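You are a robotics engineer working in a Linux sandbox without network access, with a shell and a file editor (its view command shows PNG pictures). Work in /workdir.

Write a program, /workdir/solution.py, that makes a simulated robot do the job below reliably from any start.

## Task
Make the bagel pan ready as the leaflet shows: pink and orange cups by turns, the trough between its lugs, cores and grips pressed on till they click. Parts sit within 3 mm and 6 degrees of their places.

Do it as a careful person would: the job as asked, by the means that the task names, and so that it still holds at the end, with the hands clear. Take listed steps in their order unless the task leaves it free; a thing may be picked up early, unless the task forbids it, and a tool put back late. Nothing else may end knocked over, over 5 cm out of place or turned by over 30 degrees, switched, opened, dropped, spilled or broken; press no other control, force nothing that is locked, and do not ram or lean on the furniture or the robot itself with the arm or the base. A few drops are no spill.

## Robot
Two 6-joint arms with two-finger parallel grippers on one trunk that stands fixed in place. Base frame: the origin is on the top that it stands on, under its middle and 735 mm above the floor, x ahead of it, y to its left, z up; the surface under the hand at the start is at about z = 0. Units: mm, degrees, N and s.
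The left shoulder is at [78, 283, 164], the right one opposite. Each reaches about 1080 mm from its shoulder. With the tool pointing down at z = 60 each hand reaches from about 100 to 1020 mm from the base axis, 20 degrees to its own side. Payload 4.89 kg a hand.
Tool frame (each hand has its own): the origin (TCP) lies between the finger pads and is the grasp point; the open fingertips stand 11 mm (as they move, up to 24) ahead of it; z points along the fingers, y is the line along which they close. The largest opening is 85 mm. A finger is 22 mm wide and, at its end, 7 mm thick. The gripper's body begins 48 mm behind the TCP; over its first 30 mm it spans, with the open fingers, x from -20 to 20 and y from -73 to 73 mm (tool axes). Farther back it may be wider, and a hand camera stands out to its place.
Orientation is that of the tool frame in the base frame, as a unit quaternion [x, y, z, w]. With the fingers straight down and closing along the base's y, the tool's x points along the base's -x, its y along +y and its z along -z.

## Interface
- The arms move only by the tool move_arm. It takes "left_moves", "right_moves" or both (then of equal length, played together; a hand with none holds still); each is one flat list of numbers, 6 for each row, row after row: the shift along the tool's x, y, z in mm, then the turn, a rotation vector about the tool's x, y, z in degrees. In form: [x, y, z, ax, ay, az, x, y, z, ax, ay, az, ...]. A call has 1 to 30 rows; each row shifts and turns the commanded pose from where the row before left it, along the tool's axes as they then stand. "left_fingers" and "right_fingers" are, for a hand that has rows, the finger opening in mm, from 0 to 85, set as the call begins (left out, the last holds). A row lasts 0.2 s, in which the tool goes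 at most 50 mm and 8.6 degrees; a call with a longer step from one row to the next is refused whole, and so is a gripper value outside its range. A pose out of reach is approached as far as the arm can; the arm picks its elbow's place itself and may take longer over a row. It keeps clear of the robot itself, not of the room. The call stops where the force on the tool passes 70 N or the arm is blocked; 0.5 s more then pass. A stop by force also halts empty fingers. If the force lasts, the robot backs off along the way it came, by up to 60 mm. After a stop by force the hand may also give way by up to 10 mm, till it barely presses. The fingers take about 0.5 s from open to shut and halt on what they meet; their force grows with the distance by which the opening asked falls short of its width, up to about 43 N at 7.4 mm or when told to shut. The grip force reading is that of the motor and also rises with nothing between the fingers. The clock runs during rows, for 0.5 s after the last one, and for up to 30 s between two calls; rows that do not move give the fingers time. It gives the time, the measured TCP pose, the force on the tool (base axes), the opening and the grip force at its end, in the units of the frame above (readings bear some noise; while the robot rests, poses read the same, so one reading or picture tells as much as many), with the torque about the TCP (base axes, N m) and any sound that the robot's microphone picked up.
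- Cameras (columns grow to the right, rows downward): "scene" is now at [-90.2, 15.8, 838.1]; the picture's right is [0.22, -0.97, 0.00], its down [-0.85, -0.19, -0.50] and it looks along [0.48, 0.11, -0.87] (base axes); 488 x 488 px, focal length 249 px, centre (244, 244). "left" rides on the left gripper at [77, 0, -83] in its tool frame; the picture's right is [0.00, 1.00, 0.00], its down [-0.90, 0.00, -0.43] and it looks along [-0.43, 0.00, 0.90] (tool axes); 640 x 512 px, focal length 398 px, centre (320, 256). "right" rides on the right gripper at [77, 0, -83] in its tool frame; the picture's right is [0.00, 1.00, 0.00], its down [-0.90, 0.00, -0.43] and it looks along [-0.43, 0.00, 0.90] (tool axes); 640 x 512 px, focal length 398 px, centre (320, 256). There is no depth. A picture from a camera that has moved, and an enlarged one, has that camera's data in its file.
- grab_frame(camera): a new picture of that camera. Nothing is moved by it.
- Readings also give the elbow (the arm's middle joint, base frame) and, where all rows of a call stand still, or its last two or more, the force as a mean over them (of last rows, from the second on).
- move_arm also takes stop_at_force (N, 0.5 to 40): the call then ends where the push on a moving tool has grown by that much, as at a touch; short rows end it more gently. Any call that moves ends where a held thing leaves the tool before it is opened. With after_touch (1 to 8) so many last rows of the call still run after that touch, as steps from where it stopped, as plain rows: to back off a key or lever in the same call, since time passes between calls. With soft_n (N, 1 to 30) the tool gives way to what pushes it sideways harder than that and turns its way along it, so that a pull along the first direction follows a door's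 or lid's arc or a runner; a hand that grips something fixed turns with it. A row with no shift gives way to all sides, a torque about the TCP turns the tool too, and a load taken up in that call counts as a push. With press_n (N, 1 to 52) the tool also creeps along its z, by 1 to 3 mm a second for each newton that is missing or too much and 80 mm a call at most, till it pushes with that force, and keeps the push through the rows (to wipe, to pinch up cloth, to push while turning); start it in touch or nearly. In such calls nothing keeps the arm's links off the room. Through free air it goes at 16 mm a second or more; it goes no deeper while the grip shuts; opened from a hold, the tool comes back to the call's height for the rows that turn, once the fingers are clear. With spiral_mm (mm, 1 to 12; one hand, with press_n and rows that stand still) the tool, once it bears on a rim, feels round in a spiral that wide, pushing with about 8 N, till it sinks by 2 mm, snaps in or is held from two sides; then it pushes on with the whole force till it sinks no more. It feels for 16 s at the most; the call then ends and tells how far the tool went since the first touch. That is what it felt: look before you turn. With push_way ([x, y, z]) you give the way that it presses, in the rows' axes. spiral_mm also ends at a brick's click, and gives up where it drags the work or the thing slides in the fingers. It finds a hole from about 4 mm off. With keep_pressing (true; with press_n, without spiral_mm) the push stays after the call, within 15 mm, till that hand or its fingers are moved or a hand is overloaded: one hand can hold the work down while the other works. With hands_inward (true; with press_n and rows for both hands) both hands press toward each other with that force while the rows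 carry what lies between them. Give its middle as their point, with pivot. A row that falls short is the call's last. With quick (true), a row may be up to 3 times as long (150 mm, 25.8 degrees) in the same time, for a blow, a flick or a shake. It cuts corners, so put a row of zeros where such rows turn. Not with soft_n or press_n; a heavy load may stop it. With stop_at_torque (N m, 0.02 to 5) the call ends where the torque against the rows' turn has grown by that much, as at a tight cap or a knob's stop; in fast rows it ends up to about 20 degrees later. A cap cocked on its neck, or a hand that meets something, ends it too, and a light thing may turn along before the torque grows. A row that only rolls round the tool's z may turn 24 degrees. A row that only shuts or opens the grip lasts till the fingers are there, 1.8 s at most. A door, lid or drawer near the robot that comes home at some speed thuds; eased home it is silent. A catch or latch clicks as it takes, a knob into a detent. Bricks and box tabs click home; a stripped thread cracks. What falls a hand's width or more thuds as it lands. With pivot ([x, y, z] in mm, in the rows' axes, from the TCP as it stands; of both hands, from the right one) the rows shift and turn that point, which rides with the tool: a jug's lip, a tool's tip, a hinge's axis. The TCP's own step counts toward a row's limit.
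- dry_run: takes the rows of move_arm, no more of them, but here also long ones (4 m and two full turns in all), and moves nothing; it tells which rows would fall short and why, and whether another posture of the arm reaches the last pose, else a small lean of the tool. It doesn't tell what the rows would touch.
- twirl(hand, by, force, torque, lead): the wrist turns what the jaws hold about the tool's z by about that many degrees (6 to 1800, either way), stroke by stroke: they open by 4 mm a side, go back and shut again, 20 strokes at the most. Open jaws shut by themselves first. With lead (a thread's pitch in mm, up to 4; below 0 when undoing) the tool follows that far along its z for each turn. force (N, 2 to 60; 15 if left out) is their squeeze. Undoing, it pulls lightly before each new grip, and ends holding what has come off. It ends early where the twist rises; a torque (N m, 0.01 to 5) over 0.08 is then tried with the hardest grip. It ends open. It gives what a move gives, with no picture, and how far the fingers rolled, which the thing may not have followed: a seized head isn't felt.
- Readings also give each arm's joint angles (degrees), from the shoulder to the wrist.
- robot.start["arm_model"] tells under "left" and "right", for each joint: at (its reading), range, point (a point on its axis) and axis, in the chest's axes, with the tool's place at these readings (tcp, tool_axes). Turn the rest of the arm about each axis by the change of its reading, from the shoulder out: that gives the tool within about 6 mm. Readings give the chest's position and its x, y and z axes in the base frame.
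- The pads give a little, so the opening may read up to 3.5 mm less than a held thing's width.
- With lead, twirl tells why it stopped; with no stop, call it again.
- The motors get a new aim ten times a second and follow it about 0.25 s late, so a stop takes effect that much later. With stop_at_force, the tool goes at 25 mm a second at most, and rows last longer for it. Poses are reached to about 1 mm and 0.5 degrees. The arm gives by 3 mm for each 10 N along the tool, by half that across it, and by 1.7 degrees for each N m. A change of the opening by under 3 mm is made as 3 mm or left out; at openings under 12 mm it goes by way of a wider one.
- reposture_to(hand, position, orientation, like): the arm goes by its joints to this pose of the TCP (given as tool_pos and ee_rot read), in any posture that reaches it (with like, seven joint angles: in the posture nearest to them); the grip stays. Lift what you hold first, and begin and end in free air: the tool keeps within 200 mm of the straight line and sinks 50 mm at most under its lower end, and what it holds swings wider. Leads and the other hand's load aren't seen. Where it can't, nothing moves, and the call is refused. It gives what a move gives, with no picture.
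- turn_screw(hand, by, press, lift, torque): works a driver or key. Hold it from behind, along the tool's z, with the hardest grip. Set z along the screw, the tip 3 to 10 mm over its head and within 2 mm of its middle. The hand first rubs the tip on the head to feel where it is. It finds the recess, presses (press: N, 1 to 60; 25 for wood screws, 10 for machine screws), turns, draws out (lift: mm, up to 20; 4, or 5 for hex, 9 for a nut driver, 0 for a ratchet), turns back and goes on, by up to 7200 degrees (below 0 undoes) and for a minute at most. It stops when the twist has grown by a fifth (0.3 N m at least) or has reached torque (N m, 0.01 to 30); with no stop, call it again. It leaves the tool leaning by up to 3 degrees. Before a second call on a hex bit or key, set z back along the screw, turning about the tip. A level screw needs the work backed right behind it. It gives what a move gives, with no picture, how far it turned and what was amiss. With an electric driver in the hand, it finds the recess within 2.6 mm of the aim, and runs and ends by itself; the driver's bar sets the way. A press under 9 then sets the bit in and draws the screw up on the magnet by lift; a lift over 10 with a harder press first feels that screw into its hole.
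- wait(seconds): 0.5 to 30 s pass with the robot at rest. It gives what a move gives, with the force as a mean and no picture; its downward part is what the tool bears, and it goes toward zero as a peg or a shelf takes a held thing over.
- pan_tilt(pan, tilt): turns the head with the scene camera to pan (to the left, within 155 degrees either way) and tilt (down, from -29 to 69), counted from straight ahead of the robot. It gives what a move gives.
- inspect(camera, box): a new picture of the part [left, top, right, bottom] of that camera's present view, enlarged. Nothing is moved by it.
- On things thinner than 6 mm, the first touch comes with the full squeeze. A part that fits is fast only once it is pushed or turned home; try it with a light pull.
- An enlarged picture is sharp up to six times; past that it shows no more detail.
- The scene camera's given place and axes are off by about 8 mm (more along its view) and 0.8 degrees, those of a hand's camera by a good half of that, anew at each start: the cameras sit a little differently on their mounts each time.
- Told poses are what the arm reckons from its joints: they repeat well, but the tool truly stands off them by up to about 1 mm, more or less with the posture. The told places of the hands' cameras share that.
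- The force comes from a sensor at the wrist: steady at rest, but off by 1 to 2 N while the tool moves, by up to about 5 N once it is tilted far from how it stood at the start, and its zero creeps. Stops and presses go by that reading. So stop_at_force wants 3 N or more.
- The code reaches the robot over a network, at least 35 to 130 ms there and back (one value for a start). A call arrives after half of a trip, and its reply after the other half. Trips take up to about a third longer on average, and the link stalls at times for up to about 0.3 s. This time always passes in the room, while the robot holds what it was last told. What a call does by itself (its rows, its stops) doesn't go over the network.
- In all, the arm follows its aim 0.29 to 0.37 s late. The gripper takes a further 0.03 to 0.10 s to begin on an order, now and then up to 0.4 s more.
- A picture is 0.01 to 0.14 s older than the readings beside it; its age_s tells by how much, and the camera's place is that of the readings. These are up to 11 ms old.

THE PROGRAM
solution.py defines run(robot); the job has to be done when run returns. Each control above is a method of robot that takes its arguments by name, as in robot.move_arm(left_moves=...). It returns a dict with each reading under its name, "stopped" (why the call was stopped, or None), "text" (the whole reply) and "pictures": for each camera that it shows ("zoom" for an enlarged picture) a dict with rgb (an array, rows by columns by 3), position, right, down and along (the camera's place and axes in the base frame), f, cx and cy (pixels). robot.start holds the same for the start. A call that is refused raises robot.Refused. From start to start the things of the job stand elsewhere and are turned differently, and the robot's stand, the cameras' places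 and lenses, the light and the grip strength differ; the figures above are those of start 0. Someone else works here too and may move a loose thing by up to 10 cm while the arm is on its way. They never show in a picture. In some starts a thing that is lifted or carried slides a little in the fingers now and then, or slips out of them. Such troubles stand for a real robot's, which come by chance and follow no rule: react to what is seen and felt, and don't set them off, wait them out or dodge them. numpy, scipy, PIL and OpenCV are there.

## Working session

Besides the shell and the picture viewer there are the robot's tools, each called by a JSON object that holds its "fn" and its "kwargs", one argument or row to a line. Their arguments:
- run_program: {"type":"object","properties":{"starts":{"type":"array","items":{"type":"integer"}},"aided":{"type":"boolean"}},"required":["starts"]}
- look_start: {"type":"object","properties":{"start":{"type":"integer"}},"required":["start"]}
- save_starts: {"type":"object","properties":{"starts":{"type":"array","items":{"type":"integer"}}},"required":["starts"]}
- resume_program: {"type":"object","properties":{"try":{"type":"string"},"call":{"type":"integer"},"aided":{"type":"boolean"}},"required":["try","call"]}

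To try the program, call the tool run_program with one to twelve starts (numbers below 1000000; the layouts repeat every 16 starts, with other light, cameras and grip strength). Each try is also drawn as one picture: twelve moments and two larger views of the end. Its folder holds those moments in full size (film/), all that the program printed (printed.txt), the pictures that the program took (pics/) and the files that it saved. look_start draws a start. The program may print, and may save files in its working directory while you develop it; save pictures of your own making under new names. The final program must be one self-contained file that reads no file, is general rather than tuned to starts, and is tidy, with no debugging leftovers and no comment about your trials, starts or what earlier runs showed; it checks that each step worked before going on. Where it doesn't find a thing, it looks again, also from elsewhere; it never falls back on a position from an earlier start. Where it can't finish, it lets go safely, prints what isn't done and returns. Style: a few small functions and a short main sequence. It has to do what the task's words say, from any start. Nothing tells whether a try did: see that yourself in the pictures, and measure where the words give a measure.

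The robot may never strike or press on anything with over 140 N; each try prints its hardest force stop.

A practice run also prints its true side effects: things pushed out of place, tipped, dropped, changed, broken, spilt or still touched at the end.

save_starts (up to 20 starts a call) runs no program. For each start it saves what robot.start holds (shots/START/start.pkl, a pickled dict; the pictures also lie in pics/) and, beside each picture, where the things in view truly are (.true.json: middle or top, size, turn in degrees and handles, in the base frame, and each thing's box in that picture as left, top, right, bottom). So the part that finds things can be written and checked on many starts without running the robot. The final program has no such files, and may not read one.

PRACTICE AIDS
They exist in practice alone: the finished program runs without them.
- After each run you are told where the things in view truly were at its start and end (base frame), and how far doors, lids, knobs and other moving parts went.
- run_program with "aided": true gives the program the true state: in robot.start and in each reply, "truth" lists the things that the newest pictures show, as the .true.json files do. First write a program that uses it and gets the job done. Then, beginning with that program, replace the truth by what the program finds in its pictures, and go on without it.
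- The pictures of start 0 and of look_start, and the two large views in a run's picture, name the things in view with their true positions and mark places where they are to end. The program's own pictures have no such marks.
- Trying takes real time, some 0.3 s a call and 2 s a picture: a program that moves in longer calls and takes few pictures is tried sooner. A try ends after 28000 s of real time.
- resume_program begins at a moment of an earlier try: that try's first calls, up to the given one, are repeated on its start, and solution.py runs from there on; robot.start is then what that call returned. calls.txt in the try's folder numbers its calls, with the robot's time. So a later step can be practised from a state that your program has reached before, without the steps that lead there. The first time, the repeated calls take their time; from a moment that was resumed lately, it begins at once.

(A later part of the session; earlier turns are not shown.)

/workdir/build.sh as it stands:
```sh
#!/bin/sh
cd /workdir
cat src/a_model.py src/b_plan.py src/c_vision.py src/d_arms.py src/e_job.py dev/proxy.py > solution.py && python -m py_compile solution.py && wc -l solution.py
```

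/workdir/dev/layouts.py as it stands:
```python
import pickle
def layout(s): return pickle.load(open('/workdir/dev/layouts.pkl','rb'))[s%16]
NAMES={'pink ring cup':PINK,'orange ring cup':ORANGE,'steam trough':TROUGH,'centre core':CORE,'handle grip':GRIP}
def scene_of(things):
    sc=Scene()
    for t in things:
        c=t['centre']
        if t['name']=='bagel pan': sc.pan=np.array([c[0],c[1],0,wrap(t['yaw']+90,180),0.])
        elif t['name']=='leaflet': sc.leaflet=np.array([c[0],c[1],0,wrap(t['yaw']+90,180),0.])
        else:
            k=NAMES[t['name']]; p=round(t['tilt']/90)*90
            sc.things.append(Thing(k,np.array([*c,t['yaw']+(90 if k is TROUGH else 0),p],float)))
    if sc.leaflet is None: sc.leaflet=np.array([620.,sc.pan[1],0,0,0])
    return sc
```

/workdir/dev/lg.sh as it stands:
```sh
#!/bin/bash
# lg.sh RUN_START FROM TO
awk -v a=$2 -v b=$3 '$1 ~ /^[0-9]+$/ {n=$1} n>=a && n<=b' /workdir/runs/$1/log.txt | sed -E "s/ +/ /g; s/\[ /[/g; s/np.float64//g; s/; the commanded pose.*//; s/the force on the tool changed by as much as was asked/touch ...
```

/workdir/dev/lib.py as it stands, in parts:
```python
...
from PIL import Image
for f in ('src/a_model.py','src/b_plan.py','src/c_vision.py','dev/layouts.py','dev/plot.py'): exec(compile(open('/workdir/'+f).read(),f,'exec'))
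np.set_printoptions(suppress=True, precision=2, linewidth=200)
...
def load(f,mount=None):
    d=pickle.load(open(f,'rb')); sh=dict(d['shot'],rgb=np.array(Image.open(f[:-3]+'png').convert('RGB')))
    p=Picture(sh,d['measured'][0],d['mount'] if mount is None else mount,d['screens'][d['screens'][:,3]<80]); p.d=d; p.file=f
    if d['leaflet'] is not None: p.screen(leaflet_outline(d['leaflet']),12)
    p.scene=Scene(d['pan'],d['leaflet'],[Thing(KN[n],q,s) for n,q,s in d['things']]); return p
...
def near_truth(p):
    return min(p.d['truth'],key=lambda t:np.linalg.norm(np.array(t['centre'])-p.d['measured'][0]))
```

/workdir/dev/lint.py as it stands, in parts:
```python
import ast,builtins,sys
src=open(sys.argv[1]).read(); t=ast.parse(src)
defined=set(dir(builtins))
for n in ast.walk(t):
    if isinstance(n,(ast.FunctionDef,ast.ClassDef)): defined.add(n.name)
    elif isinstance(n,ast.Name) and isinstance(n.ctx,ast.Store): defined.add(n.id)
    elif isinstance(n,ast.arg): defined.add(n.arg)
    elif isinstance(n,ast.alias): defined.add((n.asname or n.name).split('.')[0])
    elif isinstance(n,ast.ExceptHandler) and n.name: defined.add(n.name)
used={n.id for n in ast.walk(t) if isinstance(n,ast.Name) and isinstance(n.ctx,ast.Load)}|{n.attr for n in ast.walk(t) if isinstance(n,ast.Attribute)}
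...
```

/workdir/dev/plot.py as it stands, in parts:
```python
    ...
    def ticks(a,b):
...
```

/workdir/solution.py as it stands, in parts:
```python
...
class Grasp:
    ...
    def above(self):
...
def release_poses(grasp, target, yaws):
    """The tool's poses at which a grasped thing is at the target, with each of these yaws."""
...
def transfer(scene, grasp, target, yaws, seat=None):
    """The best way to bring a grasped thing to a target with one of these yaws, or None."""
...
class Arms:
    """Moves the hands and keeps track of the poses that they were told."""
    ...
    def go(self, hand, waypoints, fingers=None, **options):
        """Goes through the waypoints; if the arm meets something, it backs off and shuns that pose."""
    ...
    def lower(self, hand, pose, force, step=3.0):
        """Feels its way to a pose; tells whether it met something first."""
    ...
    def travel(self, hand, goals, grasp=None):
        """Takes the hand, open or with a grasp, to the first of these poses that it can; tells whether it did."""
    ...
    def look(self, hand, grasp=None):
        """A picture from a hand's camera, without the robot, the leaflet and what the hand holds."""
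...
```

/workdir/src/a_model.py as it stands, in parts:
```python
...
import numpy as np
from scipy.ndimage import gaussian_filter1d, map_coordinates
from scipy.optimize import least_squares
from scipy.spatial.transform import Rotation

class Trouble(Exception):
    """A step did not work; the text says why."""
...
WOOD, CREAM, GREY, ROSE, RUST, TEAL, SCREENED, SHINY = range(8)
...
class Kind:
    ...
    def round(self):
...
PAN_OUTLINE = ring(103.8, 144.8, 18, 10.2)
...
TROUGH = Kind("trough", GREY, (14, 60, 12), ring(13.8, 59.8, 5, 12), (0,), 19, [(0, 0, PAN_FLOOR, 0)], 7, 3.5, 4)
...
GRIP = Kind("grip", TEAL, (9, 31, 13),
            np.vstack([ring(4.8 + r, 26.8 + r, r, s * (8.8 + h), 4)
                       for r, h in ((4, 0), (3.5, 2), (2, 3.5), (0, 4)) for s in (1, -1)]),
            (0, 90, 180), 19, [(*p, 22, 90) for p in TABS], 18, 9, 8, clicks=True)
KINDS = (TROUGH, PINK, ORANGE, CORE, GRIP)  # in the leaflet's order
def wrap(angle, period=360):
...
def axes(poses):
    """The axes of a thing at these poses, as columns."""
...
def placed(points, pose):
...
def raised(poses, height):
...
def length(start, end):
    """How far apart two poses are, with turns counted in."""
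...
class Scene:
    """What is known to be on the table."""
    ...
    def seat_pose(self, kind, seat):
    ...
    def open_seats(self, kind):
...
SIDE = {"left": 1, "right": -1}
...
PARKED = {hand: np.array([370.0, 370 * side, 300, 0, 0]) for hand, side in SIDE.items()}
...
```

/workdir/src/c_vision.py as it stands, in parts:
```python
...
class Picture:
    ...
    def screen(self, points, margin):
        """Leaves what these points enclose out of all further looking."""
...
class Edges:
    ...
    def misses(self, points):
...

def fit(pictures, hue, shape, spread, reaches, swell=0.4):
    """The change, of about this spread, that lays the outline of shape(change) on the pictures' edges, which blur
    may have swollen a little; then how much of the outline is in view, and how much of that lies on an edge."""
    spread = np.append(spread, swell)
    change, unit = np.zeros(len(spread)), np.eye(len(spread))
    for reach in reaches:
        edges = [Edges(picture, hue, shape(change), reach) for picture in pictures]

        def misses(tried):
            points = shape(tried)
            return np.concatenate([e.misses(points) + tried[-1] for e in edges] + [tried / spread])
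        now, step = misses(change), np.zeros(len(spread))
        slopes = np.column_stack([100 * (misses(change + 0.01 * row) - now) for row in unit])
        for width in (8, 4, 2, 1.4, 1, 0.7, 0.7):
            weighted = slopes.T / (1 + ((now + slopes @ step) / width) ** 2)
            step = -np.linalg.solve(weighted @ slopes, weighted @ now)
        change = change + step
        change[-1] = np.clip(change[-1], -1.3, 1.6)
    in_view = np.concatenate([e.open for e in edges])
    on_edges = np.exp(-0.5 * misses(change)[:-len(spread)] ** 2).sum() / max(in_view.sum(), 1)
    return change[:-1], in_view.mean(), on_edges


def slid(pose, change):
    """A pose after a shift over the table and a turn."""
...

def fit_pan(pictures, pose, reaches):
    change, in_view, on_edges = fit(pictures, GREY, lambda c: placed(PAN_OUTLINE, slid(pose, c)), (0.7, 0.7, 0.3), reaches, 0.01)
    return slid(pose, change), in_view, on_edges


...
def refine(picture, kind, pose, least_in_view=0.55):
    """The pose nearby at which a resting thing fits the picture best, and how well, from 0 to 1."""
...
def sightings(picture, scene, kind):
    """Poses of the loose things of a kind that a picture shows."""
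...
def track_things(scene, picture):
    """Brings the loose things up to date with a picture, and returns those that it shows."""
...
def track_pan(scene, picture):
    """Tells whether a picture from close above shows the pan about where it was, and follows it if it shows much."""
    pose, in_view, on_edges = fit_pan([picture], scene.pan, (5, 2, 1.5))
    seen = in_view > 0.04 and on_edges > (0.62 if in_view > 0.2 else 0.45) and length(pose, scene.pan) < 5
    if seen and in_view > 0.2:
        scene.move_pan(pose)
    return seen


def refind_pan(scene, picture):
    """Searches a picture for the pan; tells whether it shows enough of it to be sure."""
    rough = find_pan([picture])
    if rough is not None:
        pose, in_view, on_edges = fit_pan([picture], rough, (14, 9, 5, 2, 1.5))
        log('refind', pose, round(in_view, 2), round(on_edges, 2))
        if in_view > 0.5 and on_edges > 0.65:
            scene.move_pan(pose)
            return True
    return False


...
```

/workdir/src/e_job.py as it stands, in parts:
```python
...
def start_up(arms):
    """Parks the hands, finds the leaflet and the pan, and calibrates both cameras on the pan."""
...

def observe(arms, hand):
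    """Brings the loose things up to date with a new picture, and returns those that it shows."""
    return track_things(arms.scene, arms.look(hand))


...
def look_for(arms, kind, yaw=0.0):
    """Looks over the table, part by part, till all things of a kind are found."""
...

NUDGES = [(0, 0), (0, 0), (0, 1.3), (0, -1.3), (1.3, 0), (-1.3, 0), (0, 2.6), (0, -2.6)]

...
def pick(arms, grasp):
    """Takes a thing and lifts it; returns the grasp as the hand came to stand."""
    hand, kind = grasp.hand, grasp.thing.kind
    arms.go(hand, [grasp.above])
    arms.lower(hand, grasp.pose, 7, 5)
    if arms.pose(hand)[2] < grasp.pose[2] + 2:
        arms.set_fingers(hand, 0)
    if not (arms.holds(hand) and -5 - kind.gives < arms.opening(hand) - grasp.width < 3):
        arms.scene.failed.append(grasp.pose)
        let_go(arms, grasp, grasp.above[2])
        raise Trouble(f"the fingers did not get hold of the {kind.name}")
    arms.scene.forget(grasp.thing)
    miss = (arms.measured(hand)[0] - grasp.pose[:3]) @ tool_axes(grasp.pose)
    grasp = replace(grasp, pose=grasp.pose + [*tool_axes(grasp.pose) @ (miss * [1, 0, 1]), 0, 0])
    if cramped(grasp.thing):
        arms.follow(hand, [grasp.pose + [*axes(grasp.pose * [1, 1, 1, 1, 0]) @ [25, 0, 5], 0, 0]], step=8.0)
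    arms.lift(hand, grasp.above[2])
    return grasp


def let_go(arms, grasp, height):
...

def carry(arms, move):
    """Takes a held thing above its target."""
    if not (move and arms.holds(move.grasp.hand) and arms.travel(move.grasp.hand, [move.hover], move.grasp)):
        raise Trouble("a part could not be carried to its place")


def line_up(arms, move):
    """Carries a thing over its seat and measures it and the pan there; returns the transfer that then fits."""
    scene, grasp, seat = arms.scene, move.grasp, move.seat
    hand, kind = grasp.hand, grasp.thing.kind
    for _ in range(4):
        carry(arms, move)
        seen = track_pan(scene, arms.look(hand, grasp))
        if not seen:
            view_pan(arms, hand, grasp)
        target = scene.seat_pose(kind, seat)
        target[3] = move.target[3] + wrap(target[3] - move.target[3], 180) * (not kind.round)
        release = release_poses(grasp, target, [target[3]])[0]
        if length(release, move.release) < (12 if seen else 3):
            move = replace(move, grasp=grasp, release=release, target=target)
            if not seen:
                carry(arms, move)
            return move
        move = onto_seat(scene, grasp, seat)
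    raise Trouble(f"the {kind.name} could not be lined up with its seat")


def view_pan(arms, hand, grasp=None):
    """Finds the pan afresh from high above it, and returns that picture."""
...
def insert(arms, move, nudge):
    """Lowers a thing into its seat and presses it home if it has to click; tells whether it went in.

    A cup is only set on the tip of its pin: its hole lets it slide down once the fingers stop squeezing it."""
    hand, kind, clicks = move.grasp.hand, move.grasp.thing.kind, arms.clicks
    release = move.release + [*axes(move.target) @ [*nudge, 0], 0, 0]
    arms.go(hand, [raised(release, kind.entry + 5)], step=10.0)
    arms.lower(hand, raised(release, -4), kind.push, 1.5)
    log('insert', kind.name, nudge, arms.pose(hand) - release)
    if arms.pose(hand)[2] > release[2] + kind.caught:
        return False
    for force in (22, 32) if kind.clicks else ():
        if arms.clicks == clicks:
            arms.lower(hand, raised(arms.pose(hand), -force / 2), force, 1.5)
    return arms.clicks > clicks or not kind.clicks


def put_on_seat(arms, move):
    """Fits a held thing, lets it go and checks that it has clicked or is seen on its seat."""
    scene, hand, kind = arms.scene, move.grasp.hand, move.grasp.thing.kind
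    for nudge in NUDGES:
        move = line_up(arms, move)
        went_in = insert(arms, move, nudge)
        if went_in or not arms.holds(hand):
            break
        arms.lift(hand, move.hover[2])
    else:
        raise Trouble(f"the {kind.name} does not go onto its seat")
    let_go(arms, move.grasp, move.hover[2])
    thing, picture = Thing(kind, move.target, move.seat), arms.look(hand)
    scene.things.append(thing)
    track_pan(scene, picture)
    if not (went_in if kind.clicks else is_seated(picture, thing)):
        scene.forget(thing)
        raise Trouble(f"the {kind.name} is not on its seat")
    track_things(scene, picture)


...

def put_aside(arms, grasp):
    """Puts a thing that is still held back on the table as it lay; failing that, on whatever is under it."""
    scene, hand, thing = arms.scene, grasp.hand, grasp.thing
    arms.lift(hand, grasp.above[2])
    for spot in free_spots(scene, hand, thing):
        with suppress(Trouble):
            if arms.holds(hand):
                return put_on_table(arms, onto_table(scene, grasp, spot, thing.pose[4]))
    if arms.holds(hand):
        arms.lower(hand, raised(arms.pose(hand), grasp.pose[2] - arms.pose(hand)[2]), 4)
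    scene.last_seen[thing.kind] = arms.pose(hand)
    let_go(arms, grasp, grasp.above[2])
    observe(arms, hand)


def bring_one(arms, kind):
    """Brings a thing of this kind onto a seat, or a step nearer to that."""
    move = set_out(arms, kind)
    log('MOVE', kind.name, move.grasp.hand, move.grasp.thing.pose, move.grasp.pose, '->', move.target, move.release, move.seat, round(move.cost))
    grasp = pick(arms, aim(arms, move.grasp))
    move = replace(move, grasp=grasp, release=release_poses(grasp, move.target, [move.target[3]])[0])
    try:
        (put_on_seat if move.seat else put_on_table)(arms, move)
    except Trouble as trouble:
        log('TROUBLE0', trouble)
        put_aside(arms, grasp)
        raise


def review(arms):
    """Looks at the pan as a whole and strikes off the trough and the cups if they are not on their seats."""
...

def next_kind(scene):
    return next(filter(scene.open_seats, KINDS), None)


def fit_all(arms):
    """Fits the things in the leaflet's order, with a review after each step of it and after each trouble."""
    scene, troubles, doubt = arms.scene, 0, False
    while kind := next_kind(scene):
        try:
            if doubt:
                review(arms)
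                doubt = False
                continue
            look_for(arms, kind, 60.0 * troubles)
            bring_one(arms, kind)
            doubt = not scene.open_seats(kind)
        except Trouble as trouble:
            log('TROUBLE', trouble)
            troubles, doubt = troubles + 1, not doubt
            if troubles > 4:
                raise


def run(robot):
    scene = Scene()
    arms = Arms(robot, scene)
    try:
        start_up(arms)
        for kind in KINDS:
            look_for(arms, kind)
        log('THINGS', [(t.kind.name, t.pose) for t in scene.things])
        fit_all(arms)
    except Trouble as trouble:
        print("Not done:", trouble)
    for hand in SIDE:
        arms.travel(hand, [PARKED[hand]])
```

```bash
cd /workdir && python3 dev/t5.py 023 022 2>&1 | grep -v "^    [po]@.* tilt[012] " | head -70; dev/lg.sh 023_start37 255 300 150 | grep -v "n[2-4] {\(f: [0-9.]*\)\?} "
```

```text
runs/022_start10
    t@78 p0 d=[-2.2, -0.2, 0.3] tilt0 z-0
runs/022_start11
runs/022_start9
runs/023_start12
    p@122 p40 d=[-2.6, -0.2, -1.0] tilt27 z24
    p@128 p40 d=[-2.9, -0.3, -0.7] tilt27 z23
    p@134 p40 d=[-2.5, 0.4, -0.9] tilt27 z23
    p@140 p40 d=[-2.5, 0.6, -0.6] tilt27 z24
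    p@146 p40 d=[-2.4, 0.1, -0.6] tilt27 z24
    p@152 p40 d=[-2.6, -0.5, -1.0] tilt27 z23
    p@158 p40 d=[-2.5, 0.1, -1.0] tilt27 z22
    p@164 p40 d=[-2.2, -0.5, -1.2] tilt27 z25
runs/023_start13
    c@273 p0 d=[-2.0, 0.6, 0.1] tilt0 z1
runs/023_start14
runs/023_start15
runs/023_start36
    t@60 p0 d=[-0.1, -0.5, 0.5] tilt26 z7
    g@341 p-20 d=[-0.7, 0.5, 0.3] tilt45 z1
runs/023_start37
    p@120 p10 d=[0.5, 1.2, 1.9] tilt4 z17
    o@153 p0 d=[1.3, -1.5, -0.1] tilt5 z17
    c@251 p30 d=[0.9, 0.2, -0.3] tilt3 z12
    c@257 p30 d=[0.1, 0.2, -0.1] tilt3 z1
    c@281 p30 d=[-1.1, 0.4, 0.8] tilt3 z13
    c@287 p30 d=[-0.8, 0.2, 0.9] tilt3 z16
    c@293 p30 d=[-1.1, 0.4, 0.7] tilt3 z3
    g@377 p0 d=[-0.9, 0.4, 3.9] tilt0 z4
runs/023_start40
runs/023_start43
257 look right [338.22 48.15 92.28 3.52 29.91] centre core [331.0, 48.0, 71.0] yaw -106.0 tilt 3 rel [-3.88 0.21 21.96]
259 t356.1 right n18 {stop: 8} [337.8, 48.2, 47.5] F [0.9, 1.0, 2.6] w 18.4 25.0 stopped in row 18 : touch
insert core (0, 0) [-0.11 0.01 0.8 0.02 0.27]
260 t358.3 right n9 {stop: 22} [338.5, 48.1, 45.7] F [0.9, 1.2, 1.6] w 18.4 25.0 heard: snap stopped in row 8 : touch
264 look right [338.23 48.16 92.4 3.56 30.63] centre core [331.0, 48.0, 26.0] yaw -107.0 tilt 0 rel [-28.14 -0.02 60.5 ]
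266 t367.0 right n14 {f: 30.0} [231.0, -428.4, 92.1] F [1.1, 1.2, 0.3] w 30.4 0.1
MOVE core right [225.16 -429.06 17. 0.12 0. ] [232.73 -429.06 38.11 0. 30. ] -> [223.67 -136.42 25.3 0. 0. ] [231.24 -136.43 46.41 -0.12 30. ] (-60, -
267 look right [232.21 -428.87 92.11 -0.02 29.94] centre core [225.0, -429.0, 17.0] yaw -78.0 tilt 0 rel [-32.11 -0.42 68.15]
269 t371.5 right n12 {stop: 7} [233.1, -428.8, 38.2] F [0.9, 0.9, 0.9] w 30.4 0.1
274 t378.2 right n9 {} [231.3, -136.4, 92.4] F [1.7, 0.6, 0.1] w 16.3 25.2
275 look right [231.43 -136.42 92.26 -0.14 30.04] centre core [224.0, -136.0, 71.0] yaw -76.0 tilt 1 rel [-4.43 0.26 22.18]
277 t382.3 right n18 {stop: 8} [230.9, -137.4, 60.3] F [0.7, 0.8, 0.4] w 18.4 24.3 stopped in row 8 : touch
insert core (0, 0) [-0.89 -0.75 13.8 -0.02 0.27]
281 look right [231.82 -136.58 92.26 -0.12 29.94] centre core [225.0, -136.0, 70.0] yaw -76.0 tilt 3 rel [-5.14 0.4 22.87]
283 t388.7 right n18 {stop: 8} [231.1, -136.9, 59.6] F [-1.2, 1.6, -1.3] w 18.4 25.2 stopped in row 8 : touch
insert core (0, 0) [-0.68 -0.19 13.1 0.01 0.27]
287 look right [231.94 -136.56 92.23 -0.12 29.94] centre core [225.0, -136.0, 70.0] yaw -76.0 tilt 3 rel [-4.75 0.2 22.98]
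289 t394.8 right n18 {stop: 8} [232.4, -135.5, 62.5] F [0.6, 0.5, 1.6] w 18.4 24.9 stopped in row 7 : touch
insert core (0, 1.3) [0.31 -0.03 16. -0.04 0.02]
293 look right [232.03 -136.69 92.23 -0.11 29.97] centre core [225.0, -136.0, 70.0] yaw -76.0 tilt 3 rel [-5.14 0.36 22.77]
295 t402.6 right n18 {stop: 8} [231.5, -137.3, 49.4] F [1.0, 1.6, 2.1] w 18.4 24.7 stopped in row 16 : touch
insert core (0, -1.3) [-0.48 0.8 2.9 0.01 0.02]
296 t404.7 right n9 {stop: 22} [231.9, -137.4, 47.6] F [0.7, 0.8, 1.0] w 18.4 24.6 heard: snap stopped in row 7 : touch
300 look right [231.75 -137.7 92.29 -0.25 30.02] centre core [225.0, -137.0, 26.0] yaw -76.0 tilt 0 rel [-27.67 1.31 60.7 ]
```

```bash
cd /workdir && grep -n "MOVE core\|look.*core" runs/022_start9/log.txt | sed -E "s/ +/ /g; s/\[ /[/g" | sed -n 14,32p | cut -c1-200; ls runs | tail -30
```

```text
242:MOVE core right [125.66 -160.84 17. 2.73 0. ] [128.2 -160.16 39.91 15. 10. ] -> [228.27 8.71 25.3 0. 0. ] [230.84 9.27 48.21 12.27 10. ] (-60, -88, 8.3, 0) 26
243:242 look right [128.14 -160.23 94.09 15.07 10.06] centre core [125.0, -161.0, 17.0] yaw -79.0 tilt 0 rel [-10.71 0.24 76.82]
250:250 look right [230.5 9.03 94.77 12.24 9.93] centre core [229.0, 8.0, 71.0] yaw -81.0 tilt 1 rel [-2.24 -0.47 23.66]
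258:257 look right [230.88 9.23 94.71 12.21 10.11] centre core [229.0, 9.0, 26.0] yaw -82.0 tilt 0 rel [-9.58 0.35 67.87]
260:MOVE core right [297.26 -290.42 9.5 128.41 90. ] [289.74 -280.94 26.94 128.41 50. ] -> [320. -275. 17. 105. 0.] [324.51 -291.85 29.1 105. -40. ] None 54
261:260 look right [289.88 -280.87 80.81 128.4 50.01] centre core [297.0, -291.0, 10.0] yaw 128.0 tilt 90 rel [-46.11 1.59 54.72]
273:273 look right [324.02 -291.51 82.78 104.87 -39.86] centre core [320.0, -275.0, 17.0] yaw -78.0 tilt 0 rel [29.39 -0.96 60.89]
275:MOVE core right [320. -275. 17. 105. 0.] [320. -275. 40.14 0. 0. ] -> [221.13 59.68 25.3 105. 0. ] [221.13 59.68 48.44 0. 0. ] (-60, 0, 8.3, 0) 15
276:276 look right [320.06 -274.97 94.07 0.07 0.07] centre core [320.0, -275.0, 17.0] yaw -78.0 tilt 0 rel [-0.11 -0.25 76.9 ]
283:284 look right [221.52 59.54 94.53 -0.07 -0.03] centre core [221.0, 59.0, 71.0] yaw -77.0 tilt 0 rel [0.35 -0.3 23.6 ]
290:291 look right [220.89 59.5 94.29 -0.07 0. ] centre core [220.0, 59.0, 71.0] yaw -77.0 tilt 0 rel [0.5 -0.54 22.8 ]
297:298 look right [220.9 59.91 94.47 0.1 -0. ] centre core [221.0, 60.0, 71.0] yaw -77.0 tilt 0 rel [0.3 -0.44 23.4 ]
304:305 look right [220.34 61.52 94.26 -0.07 -0.03] centre core [220.0, 61.0, 70.0] yaw -77.0 tilt 0 rel [-0.25 -0.25 23.7 ]
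311:312 look right [219.63 64.92 94.35 -0.07 -0.03] centre core [219.0, 65.0, 71.0] yaw -77.0 tilt 0 rel [0.25 0.05 23. ]
318:319 look right [219.76 64.85 94.2 0.1 -0.03] centre core [219.0, 65.0, 70.0] yaw -77.0 tilt 0 rel [0.45 -0.25 23.5 ]
325:326 look right [219.72 64.52 94.35 -0.07 -0.07] centre core [219.0, 65.0, 70.0] yaw -77.0 tilt 0 rel [0.4 0.35 24. ]
332:333 look right [220.22 64.35 94.38 -0.07 -0.03] centre core [220.0, 65.0, 71.0] yaw -77.0 tilt 0 rel [0.55 0.25 23.1 ]
346:346 look right [320.98 -275.07 94.5 -0.11 -0.03] centre core [321.0, -275.0, 17.0] yaw -77.0 tilt 0 rel [-0.3 0.31 77.4 ]
349:MOVE core right [320.67 -275.36 17. 103.78 0. ] [320.67 -275.36 40.14 0. 0. ] -> [219.59 64.71 25.3 105. 0. ] [219.59 64.71 48.44 1.22 0. ] (-60, 0, 8.3, 0) 15
016_start0
016_start1
017_start0
017_start1
017_start6
017_start7
018_start0
018_start1
019_start2
019_start3
019_start4
019_start5
019_start8
019_start9
020_start8
021_start8
021_start9
022_start10
022_start11
022_start9
023_start12
023_start13
023_start14
023_start15
023_start36
023_start37
023_start40
023_start43
024_start43
025_start43
```

```bash
cd /workdir && cp -r src /tmp/src_old && python3 - <<'E'
import re
def sub(f,a,b):
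    s=open(f).read(); assert s.count(a)==1,(f,a,s.count(a)); open(f,'w').write(s.replace(a,b))
V='src/c_vision.py'; J='src/e_job.py'
sub(V,'''            return np.concatenate([e.misses(points) + tried[-1] for e in edges] + [tried / spread])
        now, step = misses(change), np.zeros(len(spread))
        slopes = np.column_stack([100 * (misses(change + 0.01 * row) - now) for row in unit])
        for width in (8, 4, 2, 1.4, 1, 0.7, 0.7):
            weighted = slopes.T / (1 + ((now + slopes @ step) / width) ** 2)
            step = -np.linalg.solve(weighted @ slopes, weighted @ now)
''','''            return np.concatenate([e.misses(points) + tried[-1] for e in edges])
        now, step = misses(change), np.zeros(len(spread))
        slopes = np.column_stack([100 * (misses(change + 0.01 * row) - now) for row in unit])
        for width in (8, 4, 2, 1.4, 1, 0.7, 0.7):
            weighted = slopes.T / (1 + ((now + slopes @ step) / width) ** 2)
            step = -np.linalg.solve(weighted @ slopes + unit / spread ** 2, weighted @ now + change / spread ** 2)
''')
sub(V,"np.exp(-0.5 * misses(change)[:-len(spread)] ** 2)","np.exp(-0.5 * misses(change) ** 2)")
sub(V,'''def fit_pan(pictures, pose, reaches):
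    change, in_view, on_edges = fit(pictures, GREY, lambda c: placed(PAN_OUTLINE, slid(pose, c)), (0.7, 0.7, 0.3), reaches, 0.01)
''','''def fit_pan(picture, pose, spread, reaches):
    change, in_view, on_edges = fit([picture], GREY, lambda c: placed(PAN_OUTLINE, slid(pose, c)),
                                    spread * np.array([1, 1, 0.4]), reaches, 0.01)
''')
sub(V,"fit_pan([picture], scene.pan, (5, 2, 1.5))","fit_pan(picture, scene.pan, 0.2, (5, 2, 1.5))")
sub(V,"fit_pan([picture], rough, (14, 9, 5, 2, 1.5))","fit_pan(picture, rough, 5, (14, 9, 5, 2, 1.5))")
E
cat > dev/t6.py <<'E'
exec(open('/workdir/dev/lib.py').read())
import re
def log(*a): pass
R={s:[] for s in (0.1,0.15,0.2,0.3,0.7)}; P=[]
for run in sorted(glob.glob('runs/023_start*')+glob.glob('runs/022_start1*')):
    L=open(run+'/log.txt').read().split('\n'); last=None; seen=set()
    for l in L:
        m=re.match(r'(\d+) look',l)
        if m: last=int(m.group(1))
        if l.startswith('MOVE'): fresh=True
        if l.startswith('insert') and fresh:
            fresh=False
            p=load(f'{run}/p{last:03d}.pkl'); d=p.d
            tp=[t for t in d['truth'] if t['name']=='bagel pan']
            if not tp: continue
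            held=near_truth(p); k=[k for k in KINDS if k.name.split()[0] in held['name']]
            if k:
                k=k[0]; p.screen(placed(k.outline,np.array([*held['centre'],held['yaw']+90*(k is TROUGH or k is GRIP),0.])),5)
            c=np.array(tp[0]['centre'][:2],float); A=axes(d['pan'])[:2,:2]
            P.append((d['pan'][:2]-c)@A)
            for s in R:
                pose,iv,oe=fit_pan(p,d['pan'],s,(5,2,1.5)); R[s].append([*((pose[:2]-c)@A),iv,oe])
P=np.array(P); print(len(P),'prior',P.std(0),abs(P).max(0))
for s in R:
    a=np.array(R[s]); print(s,a[:,:2].mean(0),a[:,:2].std(0),abs(a[:,:2]).max(0),'oe pct',np.percentile(a[:,3],[2,5,10,50]),'iv',np.percentile(a[:,2],[2,5,10,50]),'unseen',(~((a[:,2]>.04)&(a[:,3]>np.where(a[:,2]>.2,.62,.45)))).sum())
E
python3 dev/t6.py
```

```text
142 prior [0.66 0.58] [1.61 1.8 ]
0.1 [-0.14 -0.1 ] [0.63 0.55] [1.42 1.74] oe pct [0.27 0.37 0.52 0.78] iv [0.09 0.09 0.12 0.25] unseen 17
0.15 [-0.16 -0.1 ] [0.63 0.54] [1.47 1.72] oe pct [0.48 0.58 0.62 0.81] iv [0.09 0.09 0.12 0.24] unseen 5
0.2 [-0.17 -0.09] [0.64 0.55] [1.51 1.71] oe pct [0.64 0.65 0.7  0.84] iv [0.09 0.09 0.12 0.24] unseen 0
0.3 [-0.17 -0.09] [0.66 0.57] [1.53 1.75] oe pct [0.66 0.67 0.72 0.86] iv [0.09 0.09 0.12 0.24] unseen 0
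0.7 [-0.16 -0.09] [0.73 0.6 ] [1.76 1.84] oe pct [0.67 0.7  0.73 0.87] iv [0.09 0.1  0.12 0.24] unseen 0
```

```bash
cd /workdir && cat > dev/t7.py <<'E'
import sys
exec(open('/workdir/dev/lib.py').read())
if sys.argv[1]=='old': exec(open('/tmp/src_old/c_vision.py').read())
else: fit.__defaults__=(float(sys.argv[1]),)
import re
def log(*a): pass
R={}
for run in sorted(glob.glob('runs/023_start*'))[:6]:
    L=open(run+'/log.txt').read().split('\n')
    for i,l in enumerate(L):
        if l.startswith('MOVE'):
            n=int(L[i+1].split()[0]); p=load(f'{run}/p{n:03d}.pkl'); t=near_truth(p)
            k=[k for k in KINDS if l.startswith('MOVE '+k.name)][0]
            if k.name.split()[0] not in t['name']: continue
            s=list(sightings(p,p.scene,k)); c=np.array(t['centre'])
            if not s: print('none',run,n); continue
            b=min(s,key=lambda q:np.linalg.norm(q[:2]-c[:2]))
            R.setdefault(k.name,[]).append([*((b[:2]-c[:2])@axes(p.d['poses'][p.d['hand']]*[1,1,1,1,0])[:2,:2]),refine(p,k,b)[1]])
for k,a in R.items(): a=np.array(a); print(k,len(a),a.mean(0),a.std(0)[:2],a[:,2].min().round(2))
E
(python3 dev/t7.py old > /tmp/o1 &  python3 dev/t7.py 0.8 > /tmp/o2; wait); cat /tmp/o1 /tmp/o2
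```

```text
none runs/023_start12 49
trough 6 [-0.45 -0.04  0.81] [0.25 0.67] 0.78
pink cup 19 [0.55 0.17 0.98] [0.67 0.37] 0.96
orange cup 20 [0.25 0.34 0.98] [0.62 0.41] 0.94
core 45 [-0.29 -0.07  0.97] [0.56 0.41] 0.92
grip 12 [-0.23 -0.01  0.97] [0.52 0.34] 0.89
none runs/023_start12 49
trough 6 [-0.45 -0.04  0.81] [0.25 0.68] 0.78
pink cup 19 [0.55 0.17 0.98] [0.67 0.37] 0.96
orange cup 20 [0.25 0.34 0.98] [0.61 0.41] 0.94
core 45 [-0.3  -0.07  0.97] [0.56 0.41] 0.92
grip 12 [-0.23 -0.01  0.97] [0.52 0.34] 0.89
```

```bash
cd /workdir && python3 - <<'E'
def sub(f,a,b):
    s=open(f).read(); assert s.count(a)==1,(f,a,s.count(a)); open(f,'w').write(s.replace(a,b))
V='src/c_vision.py'; J='src/e_job.py'; A='src/a_model.py'
sub(V,"swell=0.4","swell=0.8")
sub(A,"from scipy.ndimage import gaussian_filter1d, map_coordinates\nfrom scipy.optimize import least_squares\n","from scipy.ndimage import gaussian_filter1d\n")
sub(J,'''def observe(arms, hand):
    """Brings the loose things up to date with a new picture, and returns those that it shows."""
    return track_things(arms.scene, arms.look(hand))
''','''def observe(arms, hand, grasp=None):
    """Brings the loose things up to date with a new picture, and returns those that it shows."""
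    return track_things(arms.scene, arms.look(hand, grasp))
''')
sub(J,'''        let_go(arms, grasp, grasp.above[2])
        raise Trouble(f"the fingers did not''','''        let_go(arms, grasp, grasp.above[2])
        observe(arms, hand)
        raise Trouble(f"the fingers did not''')
sub(J,'''def line_up(arms, move):
    """Carries a thing over its seat and measures it and the pan there; returns the transfer that then fits."""
    scene, grasp, seat = arms.scene, move.grasp, move.seat
    hand, kind = grasp.hand, grasp.thing.kind
    for _ in range(4):
        carry(arms, move)
        seen = track_pan(scene, arms.look(hand, grasp))
        if not seen:
            view_pan(arms, hand, grasp)
        target = scene.seat_pose(kind, seat)
        target[3] = move.target[3] + wrap(target[3] - move.target[3], 180) * (not kind.round)
        release = release_poses(grasp, target, [target[3]])[0]
        if length(release, move.release) < (12 if seen else 3):
            move = replace(move, grasp=grasp, release=release, target=target)
''','''def line_up(arms, move):
    """Carries a thing over its seat and measures the pan there; returns the transfer that then fits."""
    scene, grasp, seat = arms.scene, move.grasp, move.seat
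    hand, kind = grasp.hand, grasp.thing.kind
    for _ in range(4):
        carry(arms, move)
        seen = track_pan(scene, arms.look(hand, grasp))
        if not seen:
            view_pan(arms, hand, grasp)
        target = scene.seat_pose(kind, seat)
        target[3] = move.target[3] + wrap(target[3] - move.target[3], 180) * (not kind.round)
        release = release_poses(grasp, target, [target[3]])[0]
        if length(release, move.release) < (12 if seen else 3):
            move = replace(move, release=release, target=target)
''')
sub(J,'''    arms.go(hand, [raised(release, kind.entry + 5)], step=10.0)
    arms.lower(hand, raised(release, -4), kind.push, 1.5)
    log(''','''    if not arms.lower(hand, raised(release, kind.entry + 5), 7, 5):
        arms.lower(hand, raised(release, -4), kind.push, 1.5)
    log(''')
sub(J,'''    for nudge in NUDGES:
        move = line_up(arms, move)
''','''    for attempt, nudge in enumerate(NUDGES):
        if attempt == 3:
            view_pan(arms, hand, move.grasp)
        move = line_up(arms, move)
''')
sub(J,"NUDGES = [(0, 0), (0, 0), (0, 1.3), (0, -1.3), (1.3, 0), (-1.3, 0), (0, 2.6), (0, -2.6)]","NUDGES = [(0, 0), (0, 0), (0, 0), (0, 0), (0, 1.3), (0, -1.3), (1.3, 0), (-1.3, 0)]")
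sub(J,'''    carry(arms, move)
    hand = move.grasp.hand
    arms.go(hand, [raised(move.release, 20)], step=10.0)
    arms.lower(hand, raised(move.release, -6), 4)
''','''    carry(arms, move)
    hand = move.grasp.hand
    observe(arms, hand, move.grasp)
    if not transfer(arms.scene, move.grasp, move.target, [move.target[3]]):
        raise Trouble("a place on the table is no longer free")
    arms.lower(hand, raised(move.release, -6), 4)
''')
s=open(J).read(); i=s.index('def next_kind')
s=s[:i]+'''def next_kind(scene):
    return next(filter(scene.open_seats, KINDS), None)


def fit_all(arms):
    """Fits the things in the leaflet's order, with a review after each step of it and after each trouble."""
    scene, troubles, doubt = arms.scene, 0, False
    for _ in range(MOST_STEPS):
        kind = next_kind(scene)
        try:
            if doubt:
                review(arms)
                doubt = False
            elif kind:
                look_for(arms, kind, 60.0 * troubles)
                if bring_one(arms, kind):
                    troubles, doubt = 0, not scene.open_seats(kind)
            else:
                return
        except Trouble as trouble:
            log('TROUBLE', trouble)
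            troubles, doubt = troubles + 1, not doubt
            if troubles > MOST_TROUBLES:
                raise
    raise Trouble("the job takes too many steps")


def run(robot):
    scene = Scene()
    arms = Arms(robot, scene)
    try:
        start_up(arms)
        for kind in KINDS:
            look_for(arms, kind)
        log('THINGS', [(t.kind.name, t.pose) for t in scene.things])
        fit_all(arms)
    except Trouble as trouble:
        left = [f"{len(scene.open_seats(kind))} x {kind.name}" for kind in KINDS if scene.open_seats(kind)]
        print(f"Stopped: {trouble}. Not fitted: {', '.join(left) or 'nothing, but the last check is missing'}.")
    for hand in SIDE:
        with suppress(Trouble):
            arms.travel(hand, [PARKED[hand]])
'''
s=s.replace('''NUDGES = [''','''MOST_STEPS, MOST_TROUBLES = 120, 7  # in all, and troubles in a row
NUDGES = [''')
s=s.replace('''    """Brings a thing of this kind onto a seat, or a step nearer to that."""''','''    """Brings a thing of this kind onto a seat, or a step nearer to that; tells whether it is on its seat."""''')
s=s.replace('''        put_aside(arms, grasp)
        raise
''','''        put_aside(arms, grasp)
        raise
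    return bool(move.seat)
''')
open(J,'w').write(s)
E
./build.sh; python3 dev/lint.py solution.py; cat dev/x_resume.py; grep -h "left the tool" runs/*/log.txt | head -3 | cut -c1-400
```

```text
1398 solution.py
undefined set()
unused {'_', '__init__', '__getattr__'}
long [839, 908, 1057, 1077, 1298, 1368, 1381, 1382, 1389, 1390, 1393]

def run(robot):
    robot.start['pictures'] = {h: robot.grab_frame(camera=h)['pictures'][h] for h in SIDE}
    r = robot.wait(seconds=0.5); r['pictures'] = robot.start['pictures']; robot.start = r
    KN = {k.name: k for k in KINDS}
    scene = Scene(np.array(STATE['pan']), np.array(STATE['leaflet']), [Thing(KN[n], np.array(p), s) for n, p, s in STATE['things']])
    arms = Arms(robot, scene)
    arms.mounts = {h: np.array(m) for h, m in STATE['mounts'].items()}
    try:
        fit_all(arms)
    except Trouble as trouble:
        print("Not done:", trouble)
103 t146.8 left n5 {} [210.5, 331.7, 81.5] F [-0.9, -1.0, -0.4] w 54.9 2.8 stopped in row 5 (left hand): the held thing left the tool; the commanded pose is now the measured one
TROUBLE stopped in row 5 (left hand): the held thing left the tool; the commanded pose is now the measured one
113 t159.8 left n3 {'left_fingers': 54.0} [210.3, 332.3, 28.4] F [0.0, -0.1, 2.4] w 54.9 3.1 stopped in row 3 (left hand): the held thing left the tool; the commanded pose is now the measured one
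```

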